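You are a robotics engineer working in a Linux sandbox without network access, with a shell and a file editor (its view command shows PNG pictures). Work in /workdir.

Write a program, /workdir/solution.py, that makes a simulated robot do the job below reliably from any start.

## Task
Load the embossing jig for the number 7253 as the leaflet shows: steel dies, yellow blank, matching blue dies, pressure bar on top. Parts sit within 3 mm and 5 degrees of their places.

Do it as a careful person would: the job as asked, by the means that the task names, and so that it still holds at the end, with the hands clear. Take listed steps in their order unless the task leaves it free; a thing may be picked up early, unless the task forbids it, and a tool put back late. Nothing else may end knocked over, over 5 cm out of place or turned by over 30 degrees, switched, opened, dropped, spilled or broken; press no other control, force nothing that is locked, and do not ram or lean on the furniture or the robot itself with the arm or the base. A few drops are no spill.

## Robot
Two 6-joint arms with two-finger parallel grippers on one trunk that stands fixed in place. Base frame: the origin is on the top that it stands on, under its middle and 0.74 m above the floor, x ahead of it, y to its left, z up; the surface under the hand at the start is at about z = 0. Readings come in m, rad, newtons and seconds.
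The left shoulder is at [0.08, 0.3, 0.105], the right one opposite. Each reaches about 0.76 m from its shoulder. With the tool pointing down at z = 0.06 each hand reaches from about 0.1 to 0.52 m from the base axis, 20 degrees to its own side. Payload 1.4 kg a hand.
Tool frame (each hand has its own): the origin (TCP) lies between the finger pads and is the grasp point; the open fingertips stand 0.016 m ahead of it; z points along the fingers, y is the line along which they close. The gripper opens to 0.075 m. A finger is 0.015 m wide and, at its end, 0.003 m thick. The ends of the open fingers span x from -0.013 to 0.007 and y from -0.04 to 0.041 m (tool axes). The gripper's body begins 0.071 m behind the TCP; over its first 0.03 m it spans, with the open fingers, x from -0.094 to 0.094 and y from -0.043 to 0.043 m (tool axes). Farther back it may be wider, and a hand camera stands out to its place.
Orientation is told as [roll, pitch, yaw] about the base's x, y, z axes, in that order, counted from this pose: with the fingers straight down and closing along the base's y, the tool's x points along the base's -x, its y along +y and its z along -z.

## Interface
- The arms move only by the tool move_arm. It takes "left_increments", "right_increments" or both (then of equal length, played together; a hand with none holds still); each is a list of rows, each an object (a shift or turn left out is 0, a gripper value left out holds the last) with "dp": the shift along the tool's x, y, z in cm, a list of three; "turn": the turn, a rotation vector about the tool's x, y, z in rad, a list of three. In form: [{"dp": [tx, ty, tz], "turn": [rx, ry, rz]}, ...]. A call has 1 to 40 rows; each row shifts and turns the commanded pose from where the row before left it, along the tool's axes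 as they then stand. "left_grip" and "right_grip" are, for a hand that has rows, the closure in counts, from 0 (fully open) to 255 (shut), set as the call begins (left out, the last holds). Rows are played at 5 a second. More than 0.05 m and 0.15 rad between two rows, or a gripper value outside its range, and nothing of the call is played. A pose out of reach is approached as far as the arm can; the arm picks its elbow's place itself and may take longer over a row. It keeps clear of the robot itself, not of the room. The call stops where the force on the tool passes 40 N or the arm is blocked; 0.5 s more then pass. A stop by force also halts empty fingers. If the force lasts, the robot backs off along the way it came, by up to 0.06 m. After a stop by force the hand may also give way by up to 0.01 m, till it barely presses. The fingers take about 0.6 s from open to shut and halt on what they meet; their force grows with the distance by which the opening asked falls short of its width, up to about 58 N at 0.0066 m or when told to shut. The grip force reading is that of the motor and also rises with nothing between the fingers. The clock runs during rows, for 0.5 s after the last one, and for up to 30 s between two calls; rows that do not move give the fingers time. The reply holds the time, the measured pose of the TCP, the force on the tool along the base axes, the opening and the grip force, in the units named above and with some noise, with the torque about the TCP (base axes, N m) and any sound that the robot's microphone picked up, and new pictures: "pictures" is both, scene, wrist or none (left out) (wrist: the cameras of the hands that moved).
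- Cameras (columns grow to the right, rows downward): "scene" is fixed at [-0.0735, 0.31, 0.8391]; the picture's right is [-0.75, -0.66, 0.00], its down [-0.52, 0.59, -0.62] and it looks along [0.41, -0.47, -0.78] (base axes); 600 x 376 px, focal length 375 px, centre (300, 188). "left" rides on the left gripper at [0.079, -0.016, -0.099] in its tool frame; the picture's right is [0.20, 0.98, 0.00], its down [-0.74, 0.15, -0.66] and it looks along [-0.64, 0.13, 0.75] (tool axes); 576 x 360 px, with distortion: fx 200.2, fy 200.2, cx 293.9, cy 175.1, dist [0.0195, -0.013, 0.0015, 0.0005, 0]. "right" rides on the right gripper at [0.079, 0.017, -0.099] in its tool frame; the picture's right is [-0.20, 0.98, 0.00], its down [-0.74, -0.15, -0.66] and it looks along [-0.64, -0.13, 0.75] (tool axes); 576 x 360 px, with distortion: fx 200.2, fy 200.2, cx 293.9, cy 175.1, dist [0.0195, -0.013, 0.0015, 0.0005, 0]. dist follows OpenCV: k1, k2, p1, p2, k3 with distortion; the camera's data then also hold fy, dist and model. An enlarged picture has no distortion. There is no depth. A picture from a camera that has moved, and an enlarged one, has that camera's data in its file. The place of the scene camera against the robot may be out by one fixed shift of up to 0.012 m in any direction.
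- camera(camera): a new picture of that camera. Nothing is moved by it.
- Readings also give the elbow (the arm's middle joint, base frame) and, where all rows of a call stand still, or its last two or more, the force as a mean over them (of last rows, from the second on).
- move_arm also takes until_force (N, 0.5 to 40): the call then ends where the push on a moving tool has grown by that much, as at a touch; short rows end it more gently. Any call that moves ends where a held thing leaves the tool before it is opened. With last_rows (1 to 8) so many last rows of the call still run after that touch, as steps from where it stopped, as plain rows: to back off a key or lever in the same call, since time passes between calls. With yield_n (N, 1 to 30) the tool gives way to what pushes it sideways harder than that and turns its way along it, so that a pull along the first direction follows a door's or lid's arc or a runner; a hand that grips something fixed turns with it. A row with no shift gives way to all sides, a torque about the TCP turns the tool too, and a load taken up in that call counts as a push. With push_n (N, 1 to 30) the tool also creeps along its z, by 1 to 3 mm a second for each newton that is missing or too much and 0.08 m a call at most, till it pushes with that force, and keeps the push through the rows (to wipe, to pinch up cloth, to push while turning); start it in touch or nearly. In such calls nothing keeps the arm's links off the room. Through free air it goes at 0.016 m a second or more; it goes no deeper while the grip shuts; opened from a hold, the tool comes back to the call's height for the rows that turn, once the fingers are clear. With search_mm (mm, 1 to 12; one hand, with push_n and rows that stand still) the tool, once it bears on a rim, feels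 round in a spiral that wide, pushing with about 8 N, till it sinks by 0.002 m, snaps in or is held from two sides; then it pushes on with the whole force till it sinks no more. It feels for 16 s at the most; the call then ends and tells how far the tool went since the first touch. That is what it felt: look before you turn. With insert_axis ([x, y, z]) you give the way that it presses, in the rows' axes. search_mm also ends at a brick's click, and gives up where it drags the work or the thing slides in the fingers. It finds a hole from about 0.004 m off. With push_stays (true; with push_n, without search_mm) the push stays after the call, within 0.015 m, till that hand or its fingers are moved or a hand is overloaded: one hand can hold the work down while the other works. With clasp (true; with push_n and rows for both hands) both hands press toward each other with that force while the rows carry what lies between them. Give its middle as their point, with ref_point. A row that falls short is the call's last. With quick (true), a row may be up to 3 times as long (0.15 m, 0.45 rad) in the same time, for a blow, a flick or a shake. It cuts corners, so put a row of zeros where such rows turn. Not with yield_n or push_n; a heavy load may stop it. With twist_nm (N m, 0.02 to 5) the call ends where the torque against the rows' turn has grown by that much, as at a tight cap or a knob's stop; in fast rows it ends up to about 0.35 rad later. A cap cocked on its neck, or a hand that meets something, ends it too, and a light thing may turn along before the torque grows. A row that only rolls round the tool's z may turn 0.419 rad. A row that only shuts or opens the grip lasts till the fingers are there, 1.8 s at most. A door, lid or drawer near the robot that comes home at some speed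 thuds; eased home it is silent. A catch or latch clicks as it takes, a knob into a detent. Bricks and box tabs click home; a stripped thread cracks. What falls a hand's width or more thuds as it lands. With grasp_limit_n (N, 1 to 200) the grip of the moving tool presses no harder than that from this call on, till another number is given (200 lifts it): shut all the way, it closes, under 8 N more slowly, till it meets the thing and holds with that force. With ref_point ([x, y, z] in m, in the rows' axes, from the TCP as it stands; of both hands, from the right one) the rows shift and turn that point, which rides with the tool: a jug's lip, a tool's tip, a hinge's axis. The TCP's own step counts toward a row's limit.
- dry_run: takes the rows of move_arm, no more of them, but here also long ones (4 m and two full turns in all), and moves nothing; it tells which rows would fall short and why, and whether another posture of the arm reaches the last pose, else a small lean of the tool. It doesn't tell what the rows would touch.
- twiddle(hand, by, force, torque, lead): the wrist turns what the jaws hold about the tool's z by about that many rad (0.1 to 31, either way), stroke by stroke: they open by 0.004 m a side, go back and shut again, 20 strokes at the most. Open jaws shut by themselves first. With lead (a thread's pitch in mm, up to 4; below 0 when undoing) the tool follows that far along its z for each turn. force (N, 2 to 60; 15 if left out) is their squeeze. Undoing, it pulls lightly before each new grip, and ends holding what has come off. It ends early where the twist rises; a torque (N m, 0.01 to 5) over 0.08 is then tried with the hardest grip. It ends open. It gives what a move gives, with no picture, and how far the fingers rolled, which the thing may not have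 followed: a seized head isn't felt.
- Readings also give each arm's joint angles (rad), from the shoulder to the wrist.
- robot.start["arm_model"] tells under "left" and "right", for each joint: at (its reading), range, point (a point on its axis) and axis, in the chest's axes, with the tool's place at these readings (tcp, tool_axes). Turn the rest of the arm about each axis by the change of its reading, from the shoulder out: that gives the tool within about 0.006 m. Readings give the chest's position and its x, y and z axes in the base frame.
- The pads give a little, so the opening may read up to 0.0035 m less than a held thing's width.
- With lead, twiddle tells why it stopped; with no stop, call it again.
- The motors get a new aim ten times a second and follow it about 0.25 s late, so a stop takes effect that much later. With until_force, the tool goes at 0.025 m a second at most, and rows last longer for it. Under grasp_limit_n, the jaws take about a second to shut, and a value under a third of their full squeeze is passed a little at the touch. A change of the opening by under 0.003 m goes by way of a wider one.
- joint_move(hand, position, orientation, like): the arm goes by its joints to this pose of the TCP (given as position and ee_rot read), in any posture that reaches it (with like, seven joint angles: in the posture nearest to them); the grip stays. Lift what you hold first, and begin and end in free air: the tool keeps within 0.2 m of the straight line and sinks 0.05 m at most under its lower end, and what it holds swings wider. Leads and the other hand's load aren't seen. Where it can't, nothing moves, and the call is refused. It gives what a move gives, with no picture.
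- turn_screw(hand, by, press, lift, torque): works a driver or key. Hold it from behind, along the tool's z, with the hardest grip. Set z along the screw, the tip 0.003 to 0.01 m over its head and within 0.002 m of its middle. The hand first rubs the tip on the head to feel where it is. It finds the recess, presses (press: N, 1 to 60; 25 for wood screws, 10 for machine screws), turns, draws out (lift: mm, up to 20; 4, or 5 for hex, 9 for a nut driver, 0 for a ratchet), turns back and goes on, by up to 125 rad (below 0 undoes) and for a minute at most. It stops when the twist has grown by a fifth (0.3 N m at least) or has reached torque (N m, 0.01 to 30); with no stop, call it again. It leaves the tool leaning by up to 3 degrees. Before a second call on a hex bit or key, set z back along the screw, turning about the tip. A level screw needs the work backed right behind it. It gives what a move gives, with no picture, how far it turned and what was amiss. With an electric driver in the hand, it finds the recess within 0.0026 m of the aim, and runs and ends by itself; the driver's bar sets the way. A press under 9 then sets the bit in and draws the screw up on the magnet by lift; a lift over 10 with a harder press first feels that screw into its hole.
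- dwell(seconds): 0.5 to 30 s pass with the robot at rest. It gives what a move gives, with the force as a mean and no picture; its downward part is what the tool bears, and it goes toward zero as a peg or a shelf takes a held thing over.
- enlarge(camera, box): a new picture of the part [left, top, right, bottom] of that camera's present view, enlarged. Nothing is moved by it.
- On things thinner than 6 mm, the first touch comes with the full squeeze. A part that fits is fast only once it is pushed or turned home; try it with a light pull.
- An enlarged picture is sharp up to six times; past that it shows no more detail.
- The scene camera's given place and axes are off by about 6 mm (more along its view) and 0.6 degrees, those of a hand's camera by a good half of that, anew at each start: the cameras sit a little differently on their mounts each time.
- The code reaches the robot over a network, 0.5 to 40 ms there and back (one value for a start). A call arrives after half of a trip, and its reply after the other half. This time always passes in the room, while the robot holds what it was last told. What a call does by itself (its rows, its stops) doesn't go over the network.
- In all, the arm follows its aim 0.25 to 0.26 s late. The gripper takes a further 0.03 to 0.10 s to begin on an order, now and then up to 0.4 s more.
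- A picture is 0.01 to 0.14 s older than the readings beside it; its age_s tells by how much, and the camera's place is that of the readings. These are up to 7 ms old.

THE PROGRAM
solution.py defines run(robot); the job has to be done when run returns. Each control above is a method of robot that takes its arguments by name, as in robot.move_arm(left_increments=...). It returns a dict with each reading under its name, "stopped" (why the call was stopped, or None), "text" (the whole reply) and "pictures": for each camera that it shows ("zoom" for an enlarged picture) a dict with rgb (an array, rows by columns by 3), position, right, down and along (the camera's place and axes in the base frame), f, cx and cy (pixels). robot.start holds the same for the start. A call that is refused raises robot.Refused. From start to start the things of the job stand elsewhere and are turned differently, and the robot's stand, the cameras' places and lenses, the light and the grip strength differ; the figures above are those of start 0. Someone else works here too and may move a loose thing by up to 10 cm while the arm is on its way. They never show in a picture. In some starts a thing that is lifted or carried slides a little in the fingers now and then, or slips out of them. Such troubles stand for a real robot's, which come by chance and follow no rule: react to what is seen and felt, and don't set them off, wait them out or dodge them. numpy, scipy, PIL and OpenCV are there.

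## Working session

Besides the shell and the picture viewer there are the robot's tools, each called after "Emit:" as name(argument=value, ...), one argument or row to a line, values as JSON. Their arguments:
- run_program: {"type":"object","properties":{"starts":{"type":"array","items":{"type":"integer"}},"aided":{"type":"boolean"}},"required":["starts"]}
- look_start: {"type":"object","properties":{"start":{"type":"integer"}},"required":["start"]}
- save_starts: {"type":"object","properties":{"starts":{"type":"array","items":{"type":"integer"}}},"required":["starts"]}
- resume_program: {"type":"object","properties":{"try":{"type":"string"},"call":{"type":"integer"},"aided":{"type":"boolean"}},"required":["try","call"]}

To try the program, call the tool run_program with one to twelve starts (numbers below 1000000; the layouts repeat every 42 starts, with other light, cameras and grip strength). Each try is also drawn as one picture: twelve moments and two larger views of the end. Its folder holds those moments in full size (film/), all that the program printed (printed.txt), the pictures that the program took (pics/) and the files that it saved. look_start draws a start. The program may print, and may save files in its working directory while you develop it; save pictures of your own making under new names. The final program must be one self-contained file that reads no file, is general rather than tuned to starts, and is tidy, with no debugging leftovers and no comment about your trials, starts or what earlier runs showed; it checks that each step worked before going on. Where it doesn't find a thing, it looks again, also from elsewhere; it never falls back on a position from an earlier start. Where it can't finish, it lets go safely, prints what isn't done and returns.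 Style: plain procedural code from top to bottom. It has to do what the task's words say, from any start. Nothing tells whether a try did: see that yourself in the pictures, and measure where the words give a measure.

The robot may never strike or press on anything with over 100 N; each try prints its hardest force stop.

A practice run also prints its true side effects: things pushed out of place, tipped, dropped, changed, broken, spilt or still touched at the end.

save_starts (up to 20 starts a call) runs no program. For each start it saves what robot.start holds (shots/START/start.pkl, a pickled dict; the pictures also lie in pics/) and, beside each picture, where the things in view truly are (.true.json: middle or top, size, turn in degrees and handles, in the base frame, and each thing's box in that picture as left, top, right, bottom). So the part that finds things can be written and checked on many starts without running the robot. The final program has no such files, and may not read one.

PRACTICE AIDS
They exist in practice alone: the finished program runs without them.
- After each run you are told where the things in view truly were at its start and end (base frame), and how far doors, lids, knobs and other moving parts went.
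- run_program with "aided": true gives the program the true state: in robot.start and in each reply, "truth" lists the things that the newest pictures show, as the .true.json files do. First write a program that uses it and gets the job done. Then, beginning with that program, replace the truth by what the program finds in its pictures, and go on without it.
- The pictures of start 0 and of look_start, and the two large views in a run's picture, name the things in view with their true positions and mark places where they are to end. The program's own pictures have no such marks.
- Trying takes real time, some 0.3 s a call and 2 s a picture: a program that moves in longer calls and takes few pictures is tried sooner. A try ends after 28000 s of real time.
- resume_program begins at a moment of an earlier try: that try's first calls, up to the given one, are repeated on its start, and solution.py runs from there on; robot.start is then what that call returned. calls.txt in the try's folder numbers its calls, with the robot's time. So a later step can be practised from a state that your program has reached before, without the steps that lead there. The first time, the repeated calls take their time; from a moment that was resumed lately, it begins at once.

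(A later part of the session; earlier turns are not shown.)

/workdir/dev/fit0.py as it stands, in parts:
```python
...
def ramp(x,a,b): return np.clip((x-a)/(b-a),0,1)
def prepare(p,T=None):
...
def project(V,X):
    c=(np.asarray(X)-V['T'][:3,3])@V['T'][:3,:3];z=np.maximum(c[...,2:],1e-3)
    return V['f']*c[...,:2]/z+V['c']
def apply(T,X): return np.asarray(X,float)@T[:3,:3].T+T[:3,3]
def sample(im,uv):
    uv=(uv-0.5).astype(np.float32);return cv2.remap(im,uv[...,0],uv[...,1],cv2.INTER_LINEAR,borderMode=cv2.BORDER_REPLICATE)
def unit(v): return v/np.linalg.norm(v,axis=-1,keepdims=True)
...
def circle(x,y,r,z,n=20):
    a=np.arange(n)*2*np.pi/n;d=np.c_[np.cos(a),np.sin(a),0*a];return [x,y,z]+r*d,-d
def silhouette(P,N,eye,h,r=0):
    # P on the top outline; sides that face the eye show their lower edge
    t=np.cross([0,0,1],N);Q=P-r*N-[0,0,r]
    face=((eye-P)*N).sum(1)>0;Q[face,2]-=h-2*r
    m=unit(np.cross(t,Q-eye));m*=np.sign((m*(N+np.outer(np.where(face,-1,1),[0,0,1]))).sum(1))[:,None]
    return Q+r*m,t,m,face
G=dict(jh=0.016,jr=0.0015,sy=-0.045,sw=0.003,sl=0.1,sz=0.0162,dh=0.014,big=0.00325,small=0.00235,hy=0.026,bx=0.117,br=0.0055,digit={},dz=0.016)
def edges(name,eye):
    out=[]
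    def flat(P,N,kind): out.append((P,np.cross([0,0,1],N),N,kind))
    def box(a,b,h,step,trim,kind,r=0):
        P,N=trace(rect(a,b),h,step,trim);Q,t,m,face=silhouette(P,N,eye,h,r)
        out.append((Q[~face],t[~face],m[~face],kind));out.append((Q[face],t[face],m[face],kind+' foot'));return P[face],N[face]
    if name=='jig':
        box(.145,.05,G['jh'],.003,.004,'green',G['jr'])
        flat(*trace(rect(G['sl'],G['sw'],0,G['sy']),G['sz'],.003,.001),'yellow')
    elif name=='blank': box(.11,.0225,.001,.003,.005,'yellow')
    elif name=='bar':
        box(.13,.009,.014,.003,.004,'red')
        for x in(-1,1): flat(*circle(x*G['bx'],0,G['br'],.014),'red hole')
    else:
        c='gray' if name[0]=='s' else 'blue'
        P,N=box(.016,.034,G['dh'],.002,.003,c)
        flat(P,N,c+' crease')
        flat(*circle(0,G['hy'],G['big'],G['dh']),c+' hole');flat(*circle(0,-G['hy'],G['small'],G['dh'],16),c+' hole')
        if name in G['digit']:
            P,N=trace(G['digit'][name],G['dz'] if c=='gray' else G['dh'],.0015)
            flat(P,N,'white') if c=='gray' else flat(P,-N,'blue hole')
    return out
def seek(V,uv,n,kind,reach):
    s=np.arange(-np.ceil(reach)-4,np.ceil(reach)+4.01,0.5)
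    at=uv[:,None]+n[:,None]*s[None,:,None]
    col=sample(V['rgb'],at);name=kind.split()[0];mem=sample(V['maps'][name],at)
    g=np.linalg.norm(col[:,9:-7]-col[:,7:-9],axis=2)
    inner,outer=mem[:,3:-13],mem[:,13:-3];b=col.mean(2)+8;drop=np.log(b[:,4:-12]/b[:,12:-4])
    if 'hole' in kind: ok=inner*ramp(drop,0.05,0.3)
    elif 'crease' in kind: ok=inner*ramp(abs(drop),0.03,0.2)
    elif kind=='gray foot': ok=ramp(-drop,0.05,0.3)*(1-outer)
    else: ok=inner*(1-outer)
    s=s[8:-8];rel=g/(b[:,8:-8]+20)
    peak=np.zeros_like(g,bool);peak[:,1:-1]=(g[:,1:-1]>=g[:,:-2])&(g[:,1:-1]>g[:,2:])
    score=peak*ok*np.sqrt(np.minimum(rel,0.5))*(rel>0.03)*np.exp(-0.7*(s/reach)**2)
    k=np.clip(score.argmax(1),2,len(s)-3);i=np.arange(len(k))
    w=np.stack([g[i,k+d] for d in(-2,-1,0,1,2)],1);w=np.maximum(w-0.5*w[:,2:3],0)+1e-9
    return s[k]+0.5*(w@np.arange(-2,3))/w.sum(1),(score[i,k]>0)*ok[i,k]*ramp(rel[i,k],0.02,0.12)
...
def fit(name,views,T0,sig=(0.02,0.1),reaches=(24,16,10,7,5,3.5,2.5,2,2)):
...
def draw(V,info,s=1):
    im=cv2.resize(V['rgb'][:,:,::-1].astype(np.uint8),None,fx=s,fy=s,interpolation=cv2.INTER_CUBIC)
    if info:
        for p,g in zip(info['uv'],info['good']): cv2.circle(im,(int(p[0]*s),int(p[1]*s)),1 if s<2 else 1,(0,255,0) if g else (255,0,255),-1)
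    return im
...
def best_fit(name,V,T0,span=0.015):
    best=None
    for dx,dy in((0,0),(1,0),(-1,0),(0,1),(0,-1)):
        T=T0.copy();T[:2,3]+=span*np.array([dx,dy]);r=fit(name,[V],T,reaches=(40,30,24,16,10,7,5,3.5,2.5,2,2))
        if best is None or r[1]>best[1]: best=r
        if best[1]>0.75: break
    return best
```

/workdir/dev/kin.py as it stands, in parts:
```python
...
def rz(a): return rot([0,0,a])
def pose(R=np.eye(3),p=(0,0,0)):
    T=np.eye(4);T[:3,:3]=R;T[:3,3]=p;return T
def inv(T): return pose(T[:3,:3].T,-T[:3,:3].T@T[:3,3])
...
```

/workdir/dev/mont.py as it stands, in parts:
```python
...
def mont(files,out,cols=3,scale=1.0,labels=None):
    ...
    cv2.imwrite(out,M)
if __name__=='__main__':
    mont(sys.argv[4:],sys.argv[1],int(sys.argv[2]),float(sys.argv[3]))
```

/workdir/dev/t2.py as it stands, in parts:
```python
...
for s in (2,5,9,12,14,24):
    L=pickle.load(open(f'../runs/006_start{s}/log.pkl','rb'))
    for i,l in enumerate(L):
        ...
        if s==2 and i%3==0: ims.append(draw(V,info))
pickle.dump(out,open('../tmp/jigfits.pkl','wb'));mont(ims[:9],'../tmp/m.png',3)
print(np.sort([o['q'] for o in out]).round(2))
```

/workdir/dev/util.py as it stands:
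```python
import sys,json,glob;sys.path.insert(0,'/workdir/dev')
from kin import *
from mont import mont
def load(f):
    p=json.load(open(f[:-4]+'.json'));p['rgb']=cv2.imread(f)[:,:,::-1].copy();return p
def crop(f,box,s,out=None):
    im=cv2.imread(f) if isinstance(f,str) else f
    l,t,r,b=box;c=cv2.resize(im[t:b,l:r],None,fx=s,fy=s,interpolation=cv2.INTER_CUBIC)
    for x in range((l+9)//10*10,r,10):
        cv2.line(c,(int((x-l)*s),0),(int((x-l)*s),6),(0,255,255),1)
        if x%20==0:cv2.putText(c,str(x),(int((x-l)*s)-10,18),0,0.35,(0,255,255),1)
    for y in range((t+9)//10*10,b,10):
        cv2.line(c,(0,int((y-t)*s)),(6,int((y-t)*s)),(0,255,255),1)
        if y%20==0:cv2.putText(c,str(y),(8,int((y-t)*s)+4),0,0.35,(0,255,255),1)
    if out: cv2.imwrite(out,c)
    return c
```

View /workdir/tmp/m.png

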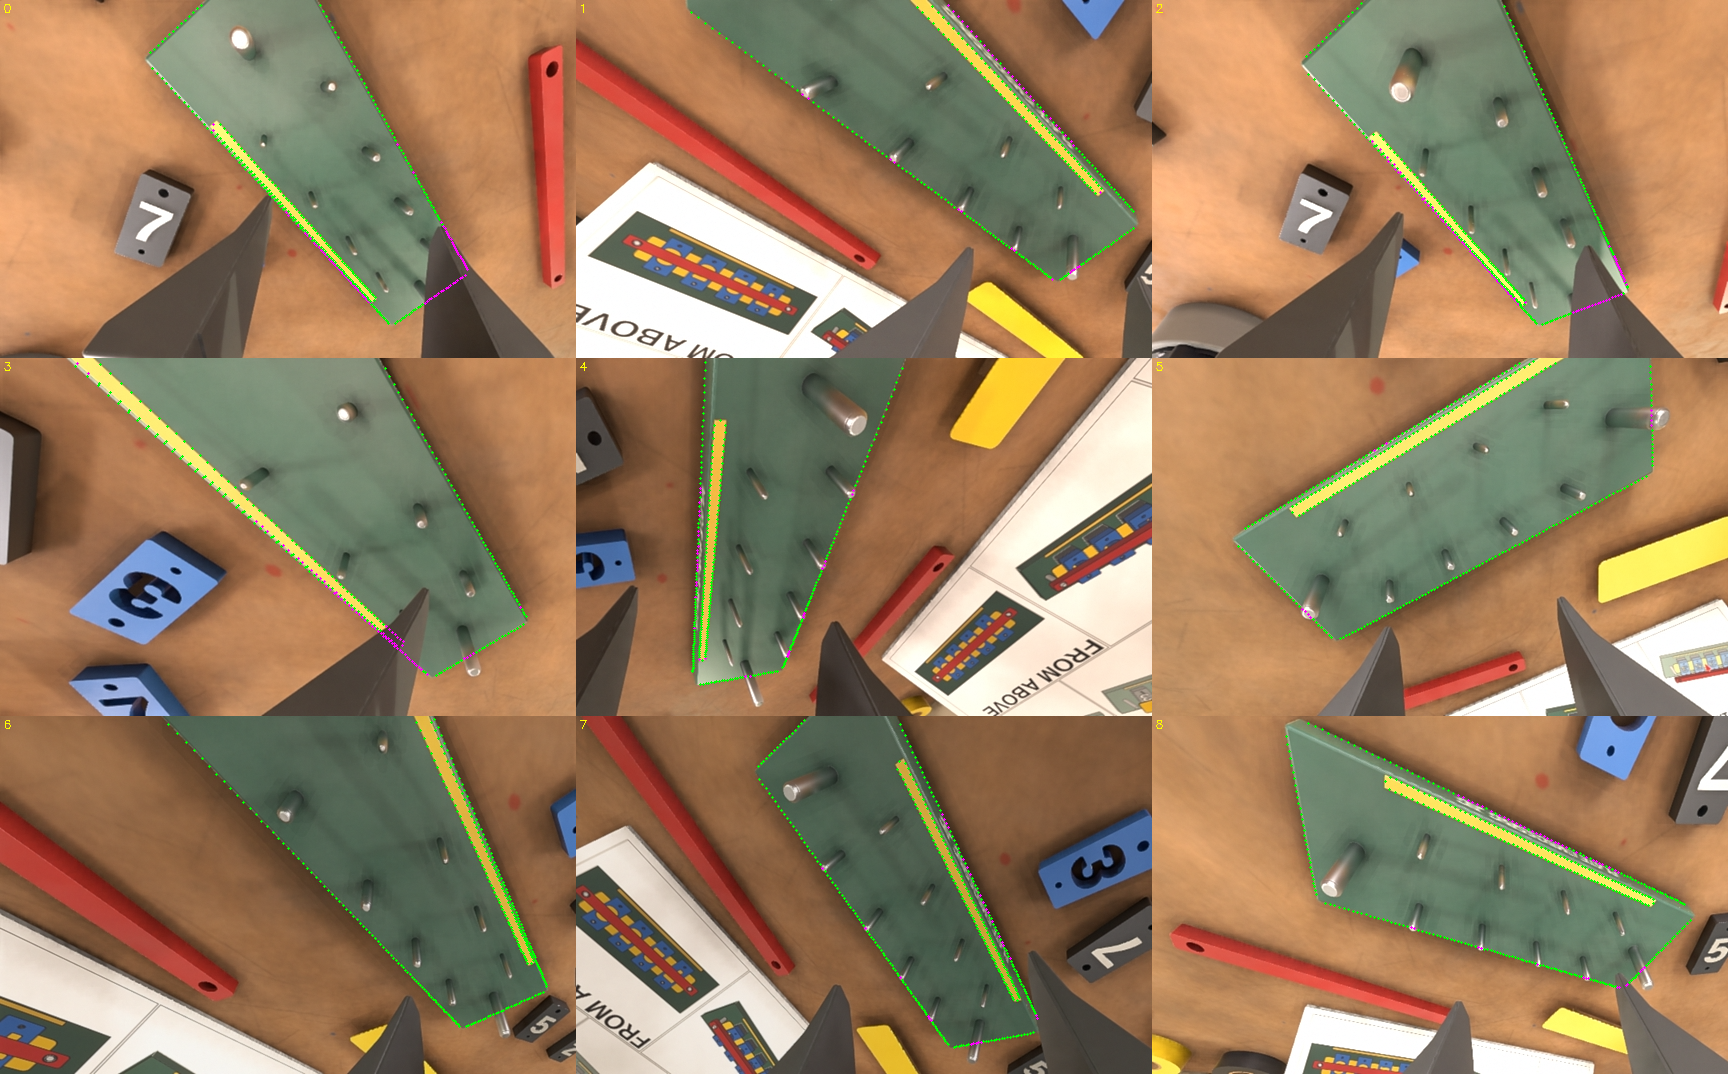

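```bash
cd /workdir/dev; cat > t3.py <<'E'
from fit0 import *
import fit0
def allpts(name,V,T):
    eye=apply(inv(T),V['T'][:3,3]);return np.concatenate([e[0] for e in edges(name,eye)])
def refine(items,keys,iters=3):
    for it in range(iters):
        A=np.zeros((len(keys),)*2);b=np.zeros(len(keys));rm=[]
        for I in items:
            name,V=I['name'],I['V']
            I['T'],q,info=fit(name,[V],I['T'],reaches=(3,2.5,2,2));T=I['T']
            if q<0.5: continue
            P0=allpts(name,V,T);idx=[np.argmin(((P0-p)**2).sum(1)) for p in info['P']]
            D=[]
            for k in keys:
                G[k]+=2e-6;P1=allpts(name,V,T);G[k]-=2e-6
                if len(P1)!=len(P0): D.append(np.zeros(len(idx)));continue
                d=((project(V,apply(T,P1[idx]))-project(V,apply(T,P0[idx])))*info['n']).sum(1)/2e-6
                D.append(np.where(abs(d)>5e4,0,d))
            D=np.array(D).T;w=info['w']/(1+(info['r']/0.6)**2)**2;J=info['J']
            D=D-J@np.linalg.solve(J.T@(J*w[:,None]),J.T@(D*w[:,None]))
            A+=D.T@(D*w[:,None]);b+=D.T@(w*info['r']);rm.append(info['rms'])
        x=np.linalg.solve(A+np.eye(len(keys))*1e3,b)
        for k,d in zip(keys,x): G[k]+=d
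        print(len(rm),np.mean(rm).round(3),{k:round(float(G[k])*1000,2) for k in keys})
if __name__=='__main__':
    F=pickle.load(open('../tmp/jigfits.pkl','rb'));items=[];k=0
    for s in (2,5,9,12,14,24):
        for l in pickle.load(open(f'../runs/006_start{s}/log.pkl','rb')):
            if F[k]['q']>0.75 and k%2==0: items.append(dict(name='jig',V=prepare(l['pic']),T=F[k]['T']))
            k+=1
    refine(items,['jh','jr','sy','sw','sl','sz'],5)
E
python3 t3.py
cat > t4.py <<'E'
from fit0 import *
items=[];ims=[];flat=[]
for s in (14,5,25):
    for l in pickle.load(open(f'../runs/007_start{s}/log.pkl','rb')):
        t=l['thing']
        if 'die' not in t['name']: continue
        name='steel' if 'steel' in t['name'] else 'blue';V=prepare(l['pic'])
        T0=pose(rz(np.radians(t['yaw'])),[*t['centre'][:2],0])
        m=(V['maps']['white' if name=='steel' else 'blue']>0.5).astype(np.uint8);n,lab,st,cen=cv2.connectedComponentsWithStats(m)
        if n<2: continue
        k=1+np.argmax(st[1:,4]*np.exp(-((cen[1:]-[288,179])**2).sum(1)/150**2));d=V['T'][:3,:3]@np.r_[(cen[k]-V['c'])/V['f'],1]
        T0[:2,3]=(V['T'][:3,3]+d*(0.013-V['T'][2,3])/d[2])[:2]
        T,q,info=best_fit(name,V,T0,0.003)
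        if q<0.7: print(s,name,q);continue
        items.append(dict(name=name,pic=l['pic'],T=T,s=s,q=q))
        if s==14: ims.append(draw(V,info))
        g=np.stack(np.meshgrid(np.arange(-18,18,0.2)+.1,-(np.arange(-36,36,0.2)+.1)),-1)/1000
        flat.append(sample(V['rgb'],project(V,apply(T,np.dstack([g,g[...,:1]*0+0.014]))))[:,:,::-1].astype(np.uint8))
pickle.dump(items,open('../tmp/dies.pkl','wb'));mont(ims[4:16:2]+ims[-3:],'../tmp/m.png',3);mont(flat,'../tmp/m2.png',18,0.55)
E
python3 t4.py
```

```text
67 0.268 {'jh': 14.7, 'jr': 0.08, 'sy': -45.07, 'sw': 3.05, 'sl': 100.16, 'sz': 15.79}
67 0.242 {'jh': 14.59, 'jr': -0.28, 'sy': -45.09, 'sw': 3.07, 'sl': 100.25, 'sz': 15.91}
67 0.234 {'jh': 14.49, 'jr': -0.46, 'sy': -45.1, 'sw': 3.07, 'sl': 100.28, 'sz': 15.95}
67 0.235 {'jh': 14.38, 'jr': -0.57, 'sy': -45.1, 'sw': 3.07, 'sl': 100.29, 'sz': 15.94}
67 0.234 {'jh': 14.36, 'jr': -0.59, 'sy': -45.1, 'sw': 3.07, 'sl': 100.3, 'sz': 15.95}
14 steel 0.5952380952380952
14 steel 0.6488095238095238
14 steel 0.6645161290322581
14 blue 0.6776859504132231
14 blue 0.6709677419354839
5 steel 0.6733333333333333
5 steel 0.3137254901960784
5 steel 0.6666666666666666
5 steel 0.6470588235294118
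5 blue 0.5614035087719298
5 blue 0.6190476190476191
5 blue 0.4880952380952381
5 blue 0.5620437956204379
5 blue 0.5416666666666666
25 steel 0.6666666666666666
25 steel 0.6011904761904762
25 steel 0.6580645161290323
25 blue 0.5654761904761905
25 blue 0.583941605839416
25 blue 0.625
25 blue 0.5912408759124088
25 blue 0.6964285714285714
```

View /workdir/tmp/m2.png

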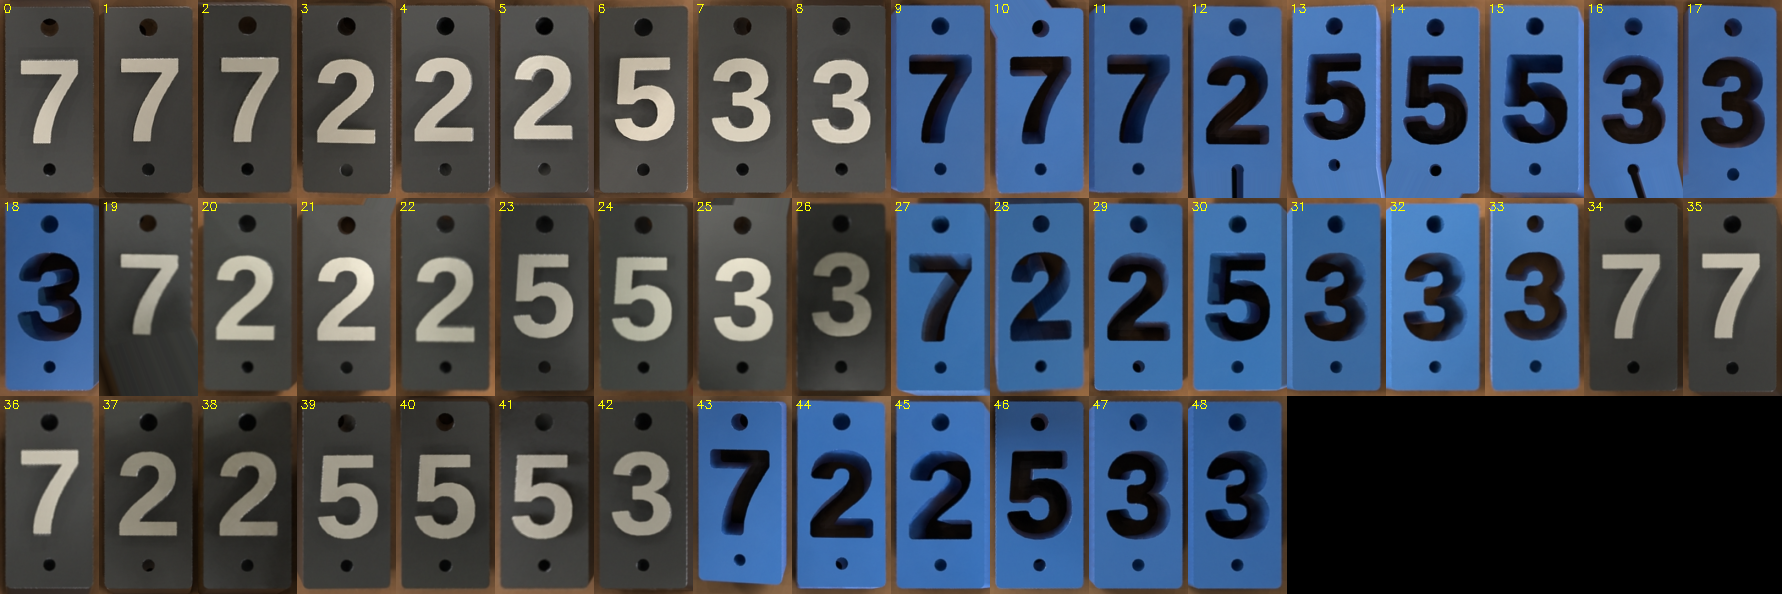

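```bash
cd /workdir/dev; cat > t5.py <<'E'
from fit0 import *
items=[];ims=[]
def overlay(V,T,s=3):
    im=cv2.resize(V['rgb'][:,:,::-1].astype(np.uint8),None,fx=s,fy=s,interpolation=cv2.INTER_CUBIC)
    eye=apply(inv(T),V['T'][:3,3])
    P=[e[0] for e in edges('jig',eye)]
    for x in(-.075,-.025,.025,.075):
        P+=[circle(x,.026,.0028,.016,12)[0],circle(x,-.026,.0019,.016,12)[0],[[x,.026,.046],[x,-.026,.046]]]
    for x in(-.117,.117): P+=[circle(x,0,.005,.016,16)[0],circle(x,0,.0035,.071,12)[0]]
    for p in project(V,apply(T,np.concatenate(P))):
        if abs(p).max()<2000: cv2.circle(im,(int(p[0]*s),int(p[1]*s)),1,(255,0,255),-1)
    return im
for s in (14,5,25):
    L=pickle.load(open(f'../runs/007_start{s}/log.pkl','rb'))
    L=[l for l in L if 'jig' in l['thing']['name']]
    for a,b in zip(L[::2],L[1::2]):
        J=pose(rz(-np.pi/2),[0.345,-0.03,0]);A=prepare(a['pic']);B=prepare(b['pic'],A['T'])
        T,q,info=best_fit('jig',A,J);T,q,info=fit('jig',[A,B],T,reaches=(5,3,2,2))
        print(s,q,info['rms']);items.append(dict(A=a['pic'],B=b['pic'],T=T));ims.append(overlay(B,T))
pickle.dump(items,open('../tmp/jigz.pkl','wb'))
mont([ims[0][200:1074,300:1400],ims[2][0:900,500:1728]],'../tmp/m.png',1)
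E
python3 t5.py
```

```text
14 0.8918918918918919 0.22537918417322653
14 0.8995215311004785 0.21274457391525073
14 0.8399014778325123 0.29910190431569833
14 0.9518900343642611 0.2699202543637999
14 0.9866666666666667 0.23756906642022102
5 0.8778004073319755 0.30286495598413204
5 0.8915401301518439 0.25621520131318015
5 0.9183673469387755 0.24688157782305495
5 0.9453681710213777 0.2803065465032675
5 0.8783783783783784 0.216647398681524
25 0.8719211822660099 0.26404141341862936
25 0.948905109489051 0.28025177922598343
25 0.9044715447154471 0.24804259143384766
25 0.8886509635974305 0.2272042237695119
25 0.9879518072289156 0.2648395796989906
```

View /workdir/tmp/m.png

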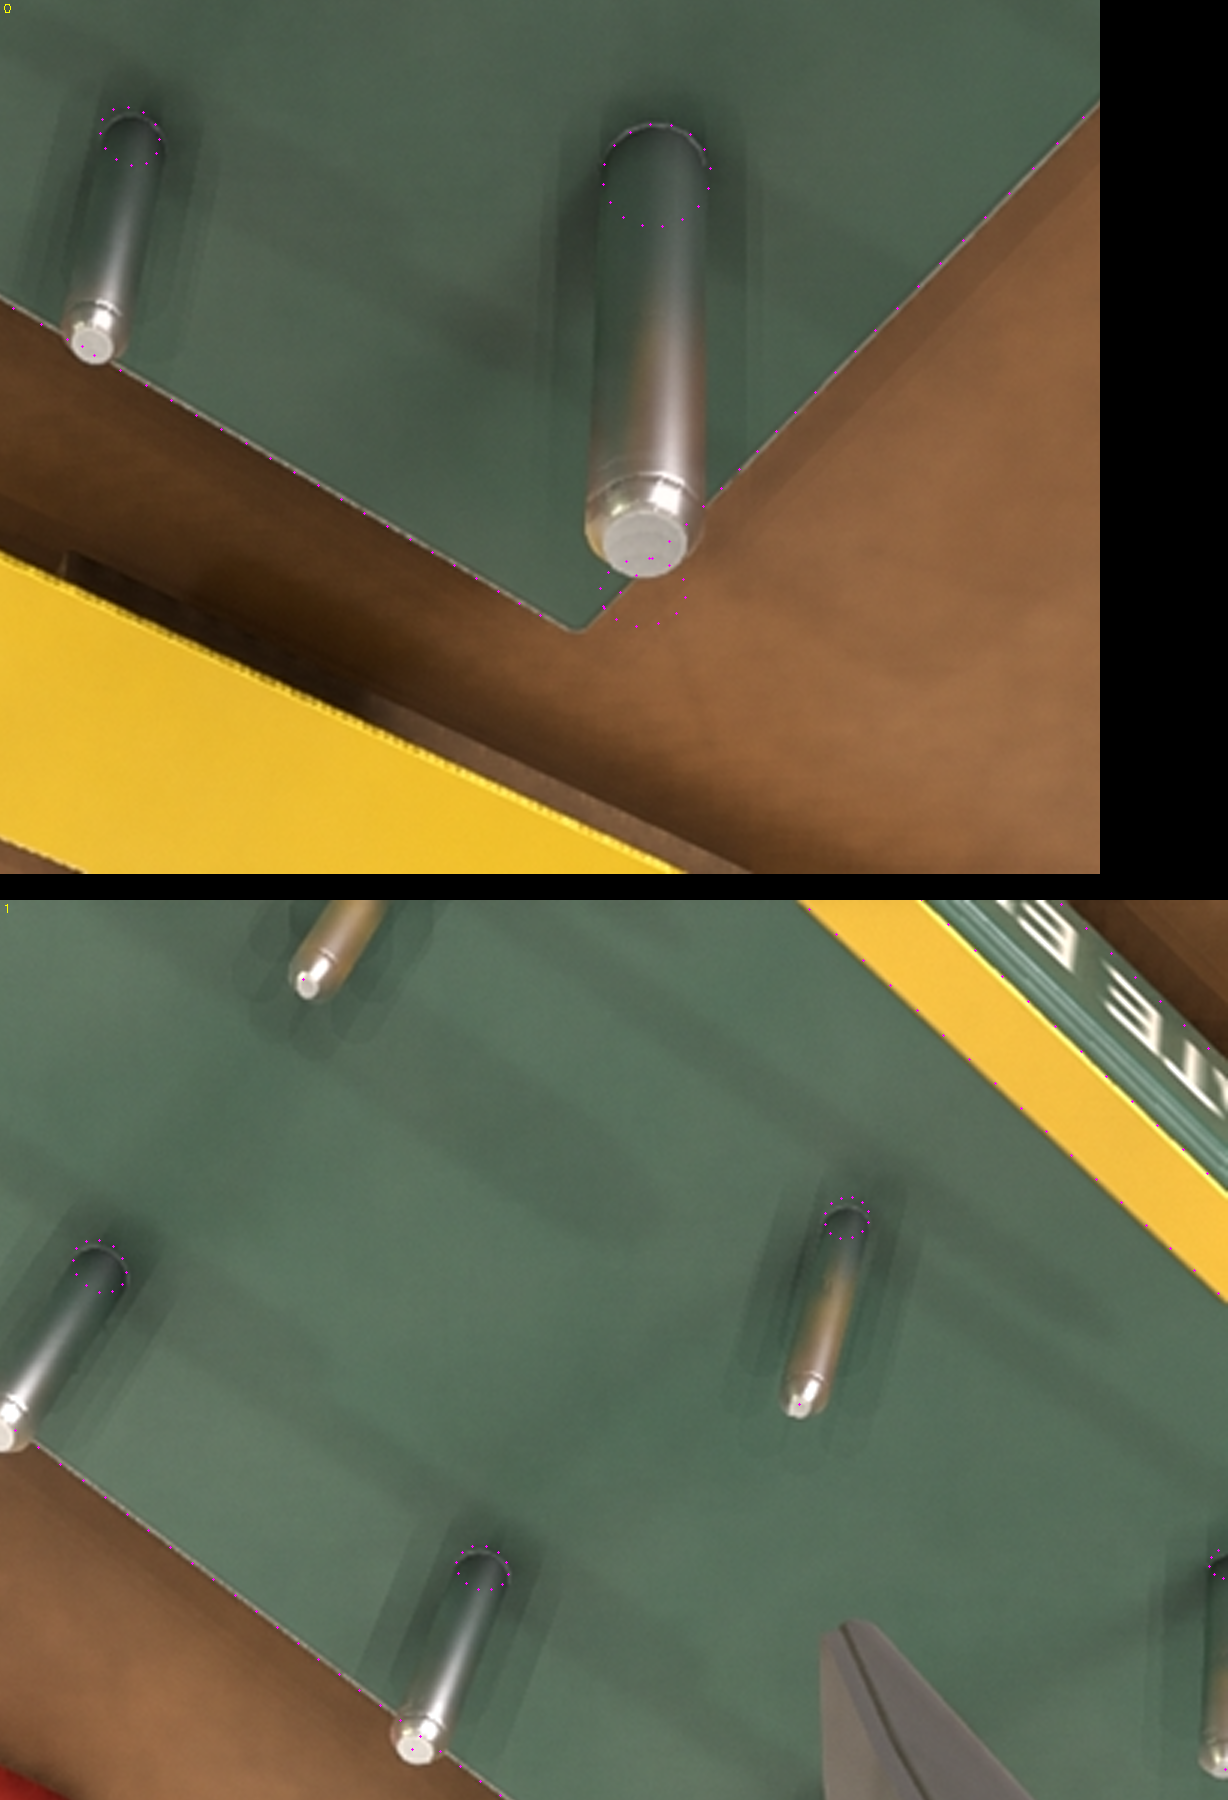

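```bash
cd /workdir/dev; cat > t6.py <<'E'
from fit0 import *
# hand-free measurement of pin tops: centre of the evenly grey flat disc
items=pickle.load(open('../tmp/jigz.pkl','rb'));tiles=[]
G.update(jh=0.016,jr=0.0015)
for I in items:
    B=prepare(I['B']);T=I['T']
    for X in [(x,y,.046) for x in(-.075,-.025,.025,.075) for y in(-.026,.026)]+[(-.117,0,.067),(.117,0,.067)]:
        uv=project(B,apply(T,X))
        if (uv>20).all() and (uv<[556,338]).all():
            g=np.stack(np.meshgrid(np.arange(-7,7,0.1)+.05,-(np.arange(-7,7,0.1)+.05)),-1)/1000
            im=sample(B['rgb'],project(B,apply(T,np.dstack([g,g[...,:1]*0])+X)))[:,:,::-1].astype(np.uint8).copy()
            e=apply(inv(T),B['T'][:3,3])-X;e=e[:2]/e[2]
            cv2.line(im,(70,70),(int(70+60*e[0]),int(70-60*e[1])),(0,255,0),1);cv2.circle(im,(70,70),1,(255,0,255),-1)
            tiles.append((X[1],abs(X[0])>0.1,im))
tiles.sort(key=lambda t:(t[1],t[0]));mont([t[2] for t in tiles],'../tmp/m.png',12,1,['']*len(tiles))
E
python3 t6.py
```

```text
(no output)
```

View /workdir/tmp/m.png

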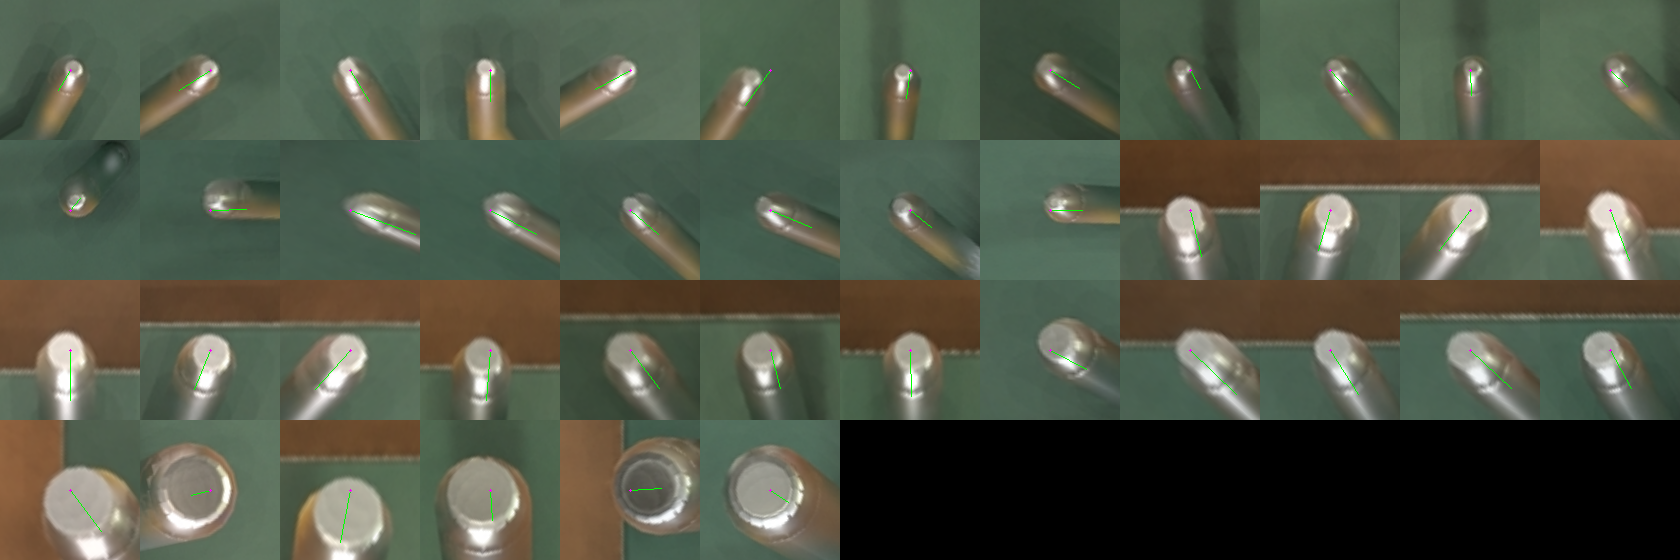

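```bash
cd /workdir/dev; python3 - <<'E'
s=open('fit0.py').read()
s=s.replace("""G['sz'],.003,.001),'yellow')
""","""G['sz'],.003,.001),'yellow')
        for x,y,r,r0,top in [(x*G['pp'],y,r,r0,t) for x in(-1.5,-.5,.5,1.5) for y,r,r0,t in((G['py1'],G['r1'],G['t1'],G['pz']),(G['py2'],G['r2'],G['t2'],G['pz2']))]+[(x*G['px'],0,G['r3'],G['t3'],G['qz']) for x in(-1,1)]:
            d=unit(np.array([x-eye[0],y-eye[1],0]));m=np.cross(d,[0,0,1]);steep=np.hypot(x-eye[0],y-eye[1])<0.4*(eye[2]-top)
            if steep: continue
            P=np.array([[x,y,top-dz]+sg*r*m for sg in(-1,1) for dz in(.0035,.005,.007,.009)]);N=np.repeat([-m,m],4,0)
            out.append((P,np.tile([0,0,1.],(8,1)),N,'pin'))
            N=np.array([d*np.cos(a)+m*np.sin(a) for a in(-.5,-.17,.17,.5)]);flat([x,y,top]+r0*N,N,'pin')
""")
s=s.replace("G=dict(","G=dict(pp=.05,py1=.026,py2=-.026,r1=.0028,r2=.0019,t1=.0017,t2=.0008,pz=.046,pz2=.046,px=.117,r3=.0048,t3=.0033,qz=.067,fh=0.,jo=0.,")
s=s.replace("box(.145,.05,G['jh'],.003,.004,'green',G['jr'])","box(.145+G['jo'],.05+G['jo'],G['jh'],.003,.004,'green',G['jr'],G['fh'])").replace("def box(a,b,h,step,trim,kind,r=0):","def box(a,b,h,step,trim,kind,r=0,fh=0):").replace("Q,t,m,face=silhouette(P,N,eye,h,r)","Q,t,m,face=silhouette(P,N,eye,h,r);Q[face,2]+=fh")
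s=s.replace("mem=sample(V['maps'][name],at)","mem=sample(V['maps'][name],at) if name!='pin' else 1-sample(np.maximum(V['maps']['green'],0*V['maps']['table']),at)")
s=s.replace("    else: ok=inner*(1-outer)","    elif kind=='pin': ok=inner*np.maximum(1-outer,ramp(drop,0.1,0.4))\n    else: ok=inner*(1-outer)")
open('fit0.py','w').write(s)
s=open('t3.py').read()
s=s.replace("""            name,V=I['name'],I['V']
            I['T'],q,info=fit(name,[V],I['T'],reaches=(3,2.5,2,2));T=I['T']
            if q<0.5: continue
""","""            name,Vs=I['name'],I['V'];V=Vs[0]
            I['T'],q,info=fit(name,Vs,I['T'],reaches=(4,3,2.5,2,2));T=I['T']
            if q<0.5: continue
""").replace("d=((project(V,apply(T,P1[idx]))-project(V,apply(T,P0[idx])))*info['n']).sum(1)/2e-6","d=(((P1[idx]-P0[idx])@T[:3,:3].T)*info['J'][:,:3]).sum(1)/2e-6")
s=s.replace("V=prepare(l['pic'])","V=[prepare(l['pic'])]").replace("    refine(items,['jh','jr','sy','sw','sl','sz'],5)","""    for I in pickle.load(open('../tmp/jigz.pkl','rb')):
        A=prepare(I['A']);items.append(dict(name='jig',V=[A,prepare(I['B'],A['T'])],T=I['T']))
    items=items[::2][:-7]+items[-15:]
    refine(items,['jh','jr','fh','jo','sy','sw','sl','py1','py2','r1','r2','t1','t2','pz','pz2','px','r3','t3','qz'],6)""")
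open('t3.py','w').write(s)
E
sed -i 's/sz=0.0162/sz=0.016/' fit0.py; python3 t3.py
```

```text
49 0.308 {'jh': 16.26, 'jr': 2.63, 'fh': -1.19, 'jo': 0.21, 'sy': -45.21, 'sw': 3.03, 'sl': 100.09, 'py1': 26.0, 'py2': -26.12, 'r1': 2.76, 'r2': 1.87, 't1': 1.88, 't2': 1.05, 'pz': 45.53, 'pz2': 45.35, 'px': 117.02, 'r3': 4.76, 't3': 3.76, 'qz': 65.77}
49 0.299 {'jh': 16.21, 'jr': 2.94, 'fh': -1.65, 'jo': 0.34, 'sy': -45.34, 'sw': 3.04, 'sl': 100.17, 'py1': 26.08, 'py2': -26.16, 'r1': 2.73, 'r2': 1.85, 't1': 1.95, 't2': 1.13, 'pz': 45.24, 'pz2': 44.99, 'px': 116.98, 'r3': 4.69, 't3': 3.79, 'qz': 65.44}
49 0.291 {'jh': 16.18, 'jr': 3.06, 'fh': -1.93, 'jo': 0.41, 'sy': -45.41, 'sw': 3.04, 'sl': 100.22, 'py1': 26.15, 'py2': -26.18, 'r1': 2.71, 'r2': 1.83, 't1': 2.01, 't2': 1.17, 'pz': 45.06, 'pz2': 44.82, 'px': 116.92, 'r3': 4.65, 't3': 3.78, 'qz': 65.29}
49 0.285 {'jh': 16.19, 'jr': 3.13, 'fh': -2.14, 'jo': 0.45, 'sy': -45.45, 'sw': 3.04, 'sl': 100.27, 'py1': 26.2, 'py2': -26.19, 'r1': 2.71, 'r2': 1.82, 't1': 2.04, 't2': 1.19, 'pz': 44.97, 'pz2': 44.7, 'px': 116.85, 'r3': 4.63, 't3': 3.78, 'qz': 65.23}
49 0.283 {'jh': 16.2, 'jr': 3.14, 'fh': -2.35, 'jo': 0.47, 'sy': -45.47, 'sw': 3.04, 'sl': 100.29, 'py1': 26.23, 'py2': -26.19, 'r1': 2.7, 'r2': 1.81, 't1': 2.06, 't2': 1.2, 'pz': 44.9, 'pz2': 44.61, 'px': 116.79, 'r3': 4.62, 't3': 3.69, 'qz': 65.31}
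49 0.281 {'jh': 16.37, 'jr': 3.33, 'fh': -2.61, 'jo': 0.48, 'sy': -45.49, 'sw': 3.04, 'sl': 100.34, 'py1': 26.25, 'py2': -26.21, 'r1': 2.7, 'r2': 1.8, 't1': 2.06, 't2': 1.22, 'pz': 44.91, 'pz2': 44.58, 'px': 116.75, 'r3': 4.63, 't3': 3.63, 'qz': 65.4}
```

```bash
cd /workdir; ls; ls dev tmp runs; cat dev/kin.py; cat dev/util.py; cat dev/mont.py
```

```text
dev
pics
runs
shots
solution.py
start0
tmp
dev:
e1.py
e2.py
e3.py
e4.py
fit0.py
kin.py
mont.py
t1.py
t2.py
t3.py
t4.py
t5.py
t6.py
util.py

runs:
002_start1
004_start0
005_start0
006_start12
006_start14
006_start2
006_start24
006_start5
006_start9
007_start14
007_start25
007_start5
008_start24

tmp:
a.png
b.png
dies.pkl
jigfits.pkl
jigz.pkl
m.png
m2.png
import numpy as np, cv2, pickle, time
from scipy.spatial.transform import Rotation as Rot
np.set_printoptions(precision=4,suppress=True,linewidth=170)
DOWN=np.diag([-1.,1,-1])
def rot(v): return cv2.Rodrigues(np.asarray(v,float).reshape(3,1))[0]
def rvec(R): return Rot.from_matrix(R).as_rotvec()
def rx(a): return rot([a,0,0])
def ry(a): return rot([0,a,0])
def rz(a): return rot([0,0,a])
def pose(R=np.eye(3),p=(0,0,0)):
    T=np.eye(4);T[:3,:3]=R;T[:3,3]=p;return T
def inv(T): return pose(T[:3,:3].T,-T[:3,:3].T@T[:3,3])
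def read_pose(r,h): return pose(Rot.from_euler('xyz',r[h+'_ee_rot']).as_matrix()@DOWN,r[h+'_position'])
def cam_pose(p):
    R=np.array([p['right'],p['down'],p['along']],float).T
    u,_,v=np.linalg.svd(R); return pose(u@v,p['position'])
BASE={'left':np.array([0.06,0.3,0.105]),'right':np.array([0.06,-0.3,0.105])}
L1=0.264;L2=np.hypot(.245,.06);A2=np.arctan2(.06,.245);L3=0.074;TOOL=np.array([0.044,0,0.1663])
LIM=np.array([[-2.58,2.58],[-1.536,2.059],[0.035,3.054],[-1.536,1.536],[-1.535,1.535],[-2.059,2.059]])
def ik(h,T):
    R=T[:3,:3];W=T[:3,3]-R@TOOL-BASE[h]
    a=np.arctan2(W[1],W[0]);M=rz(-a)@R@DOWN
    # M = Ry(p) Rx(s) Rz(t)
    s=-np.arcsin(np.clip(M[1,2],-1,1));p=np.arctan2(M[0,2],M[2,2]);t=np.arctan2(M[1,0],M[1,1])
    r=np.hypot(W[0],W[1])-0.02+L3*np.sin(p);z=W[2]+L3*np.cos(p)
    d=np.hypot(r,z);c=(d*d-L1*L1-L2*L2)/(2*L1*L2)
    if abs(c)>1: return None
    e=np.arccos(c);q2=np.arctan2(r,z)-np.arctan2(L2*np.sin(e),L1+L2*c);q3=e+A2
    return np.array([a,q2,q3,np.pi+p-q2-q3,s,t])
def reach_margin(h,T):
    q=ik(h,T)
    if q is None: return -1
    return min((q-LIM[:,0]).min(),(LIM[:,1]-q).min(),q[2]-A2-0.15)
def rows_between(A,B,step=0.04,turn=0.13,n=None):
    v=rvec(A[:3,:3].T@B[:3,:3]);d=B[:3,3]-A[:3,3]
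    if n is None: n=max(1,int(np.ceil(max(np.linalg.norm(d)/step,np.linalg.norm(v)/turn))))
    rows=[]
    for i in range(n):
        R=A[:3,:3]@rot(v*i/n)
        rows.append({'dp':(100*R.T@d/n).tolist(),'turn':(v/n).tolist()})
    return rows
def tool_down(x,y,z,yaw=0,pitch=0): return pose(rz(yaw)@ry(pitch)@DOWN,[x,y,z])
import sys,json,glob;sys.path.insert(0,'/workdir/dev')
from kin import *
from mont import mont
def load(f):
    p=json.load(open(f[:-4]+'.json'));p['rgb']=cv2.imread(f)[:,:,::-1].copy();return p
def crop(f,box,s,out=None):
    im=cv2.imread(f) if isinstance(f,str) else f
    l,t,r,b=box;c=cv2.resize(im[t:b,l:r],None,fx=s,fy=s,interpolation=cv2.INTER_CUBIC)
    for x in range((l+9)//10*10,r,10):
        cv2.line(c,(int((x-l)*s),0),(int((x-l)*s),6),(0,255,255),1)
        if x%20==0:cv2.putText(c,str(x),(int((x-l)*s)-10,18),0,0.35,(0,255,255),1)
    for y in range((t+9)//10*10,b,10):
        cv2.line(c,(0,int((y-t)*s)),(6,int((y-t)*s)),(0,255,255),1)
        if y%20==0:cv2.putText(c,str(y),(8,int((y-t)*s)+4),0,0.35,(0,255,255),1)
    if out: cv2.imwrite(out,c)
    return c
import sys,cv2,numpy as np
def mont(files,out,cols=3,scale=1.0,labels=None):
    ims=[cv2.imread(f) if isinstance(f,str) else f for f in files]
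    ims=[cv2.resize(i,None,fx=scale,fy=scale,interpolation=cv2.INTER_AREA if scale<1 else cv2.INTER_CUBIC) for i in ims]
    h=max(i.shape[0] for i in ims);w=max(i.shape[1] for i in ims)
    rows=(len(ims)+cols-1)//cols
    M=np.zeros((rows*h,cols*w,3),np.uint8)
    for k,i in enumerate(ims):
        r,c=divmod(k,cols); M[r*h:r*h+i.shape[0],c*w:c*w+i.shape[1]]=i
        t=labels[k] if labels else (files[k][-28:] if isinstance(files[k],str) else str(k))
        cv2.putText(M,t,(c*w+3,r*h+12),0,0.4,(0,255,255),1)
    cv2.imwrite(out,M)
if __name__=='__main__':
    mont(sys.argv[4:],sys.argv[1],int(sys.argv[2]),float(sys.argv[3]))
```

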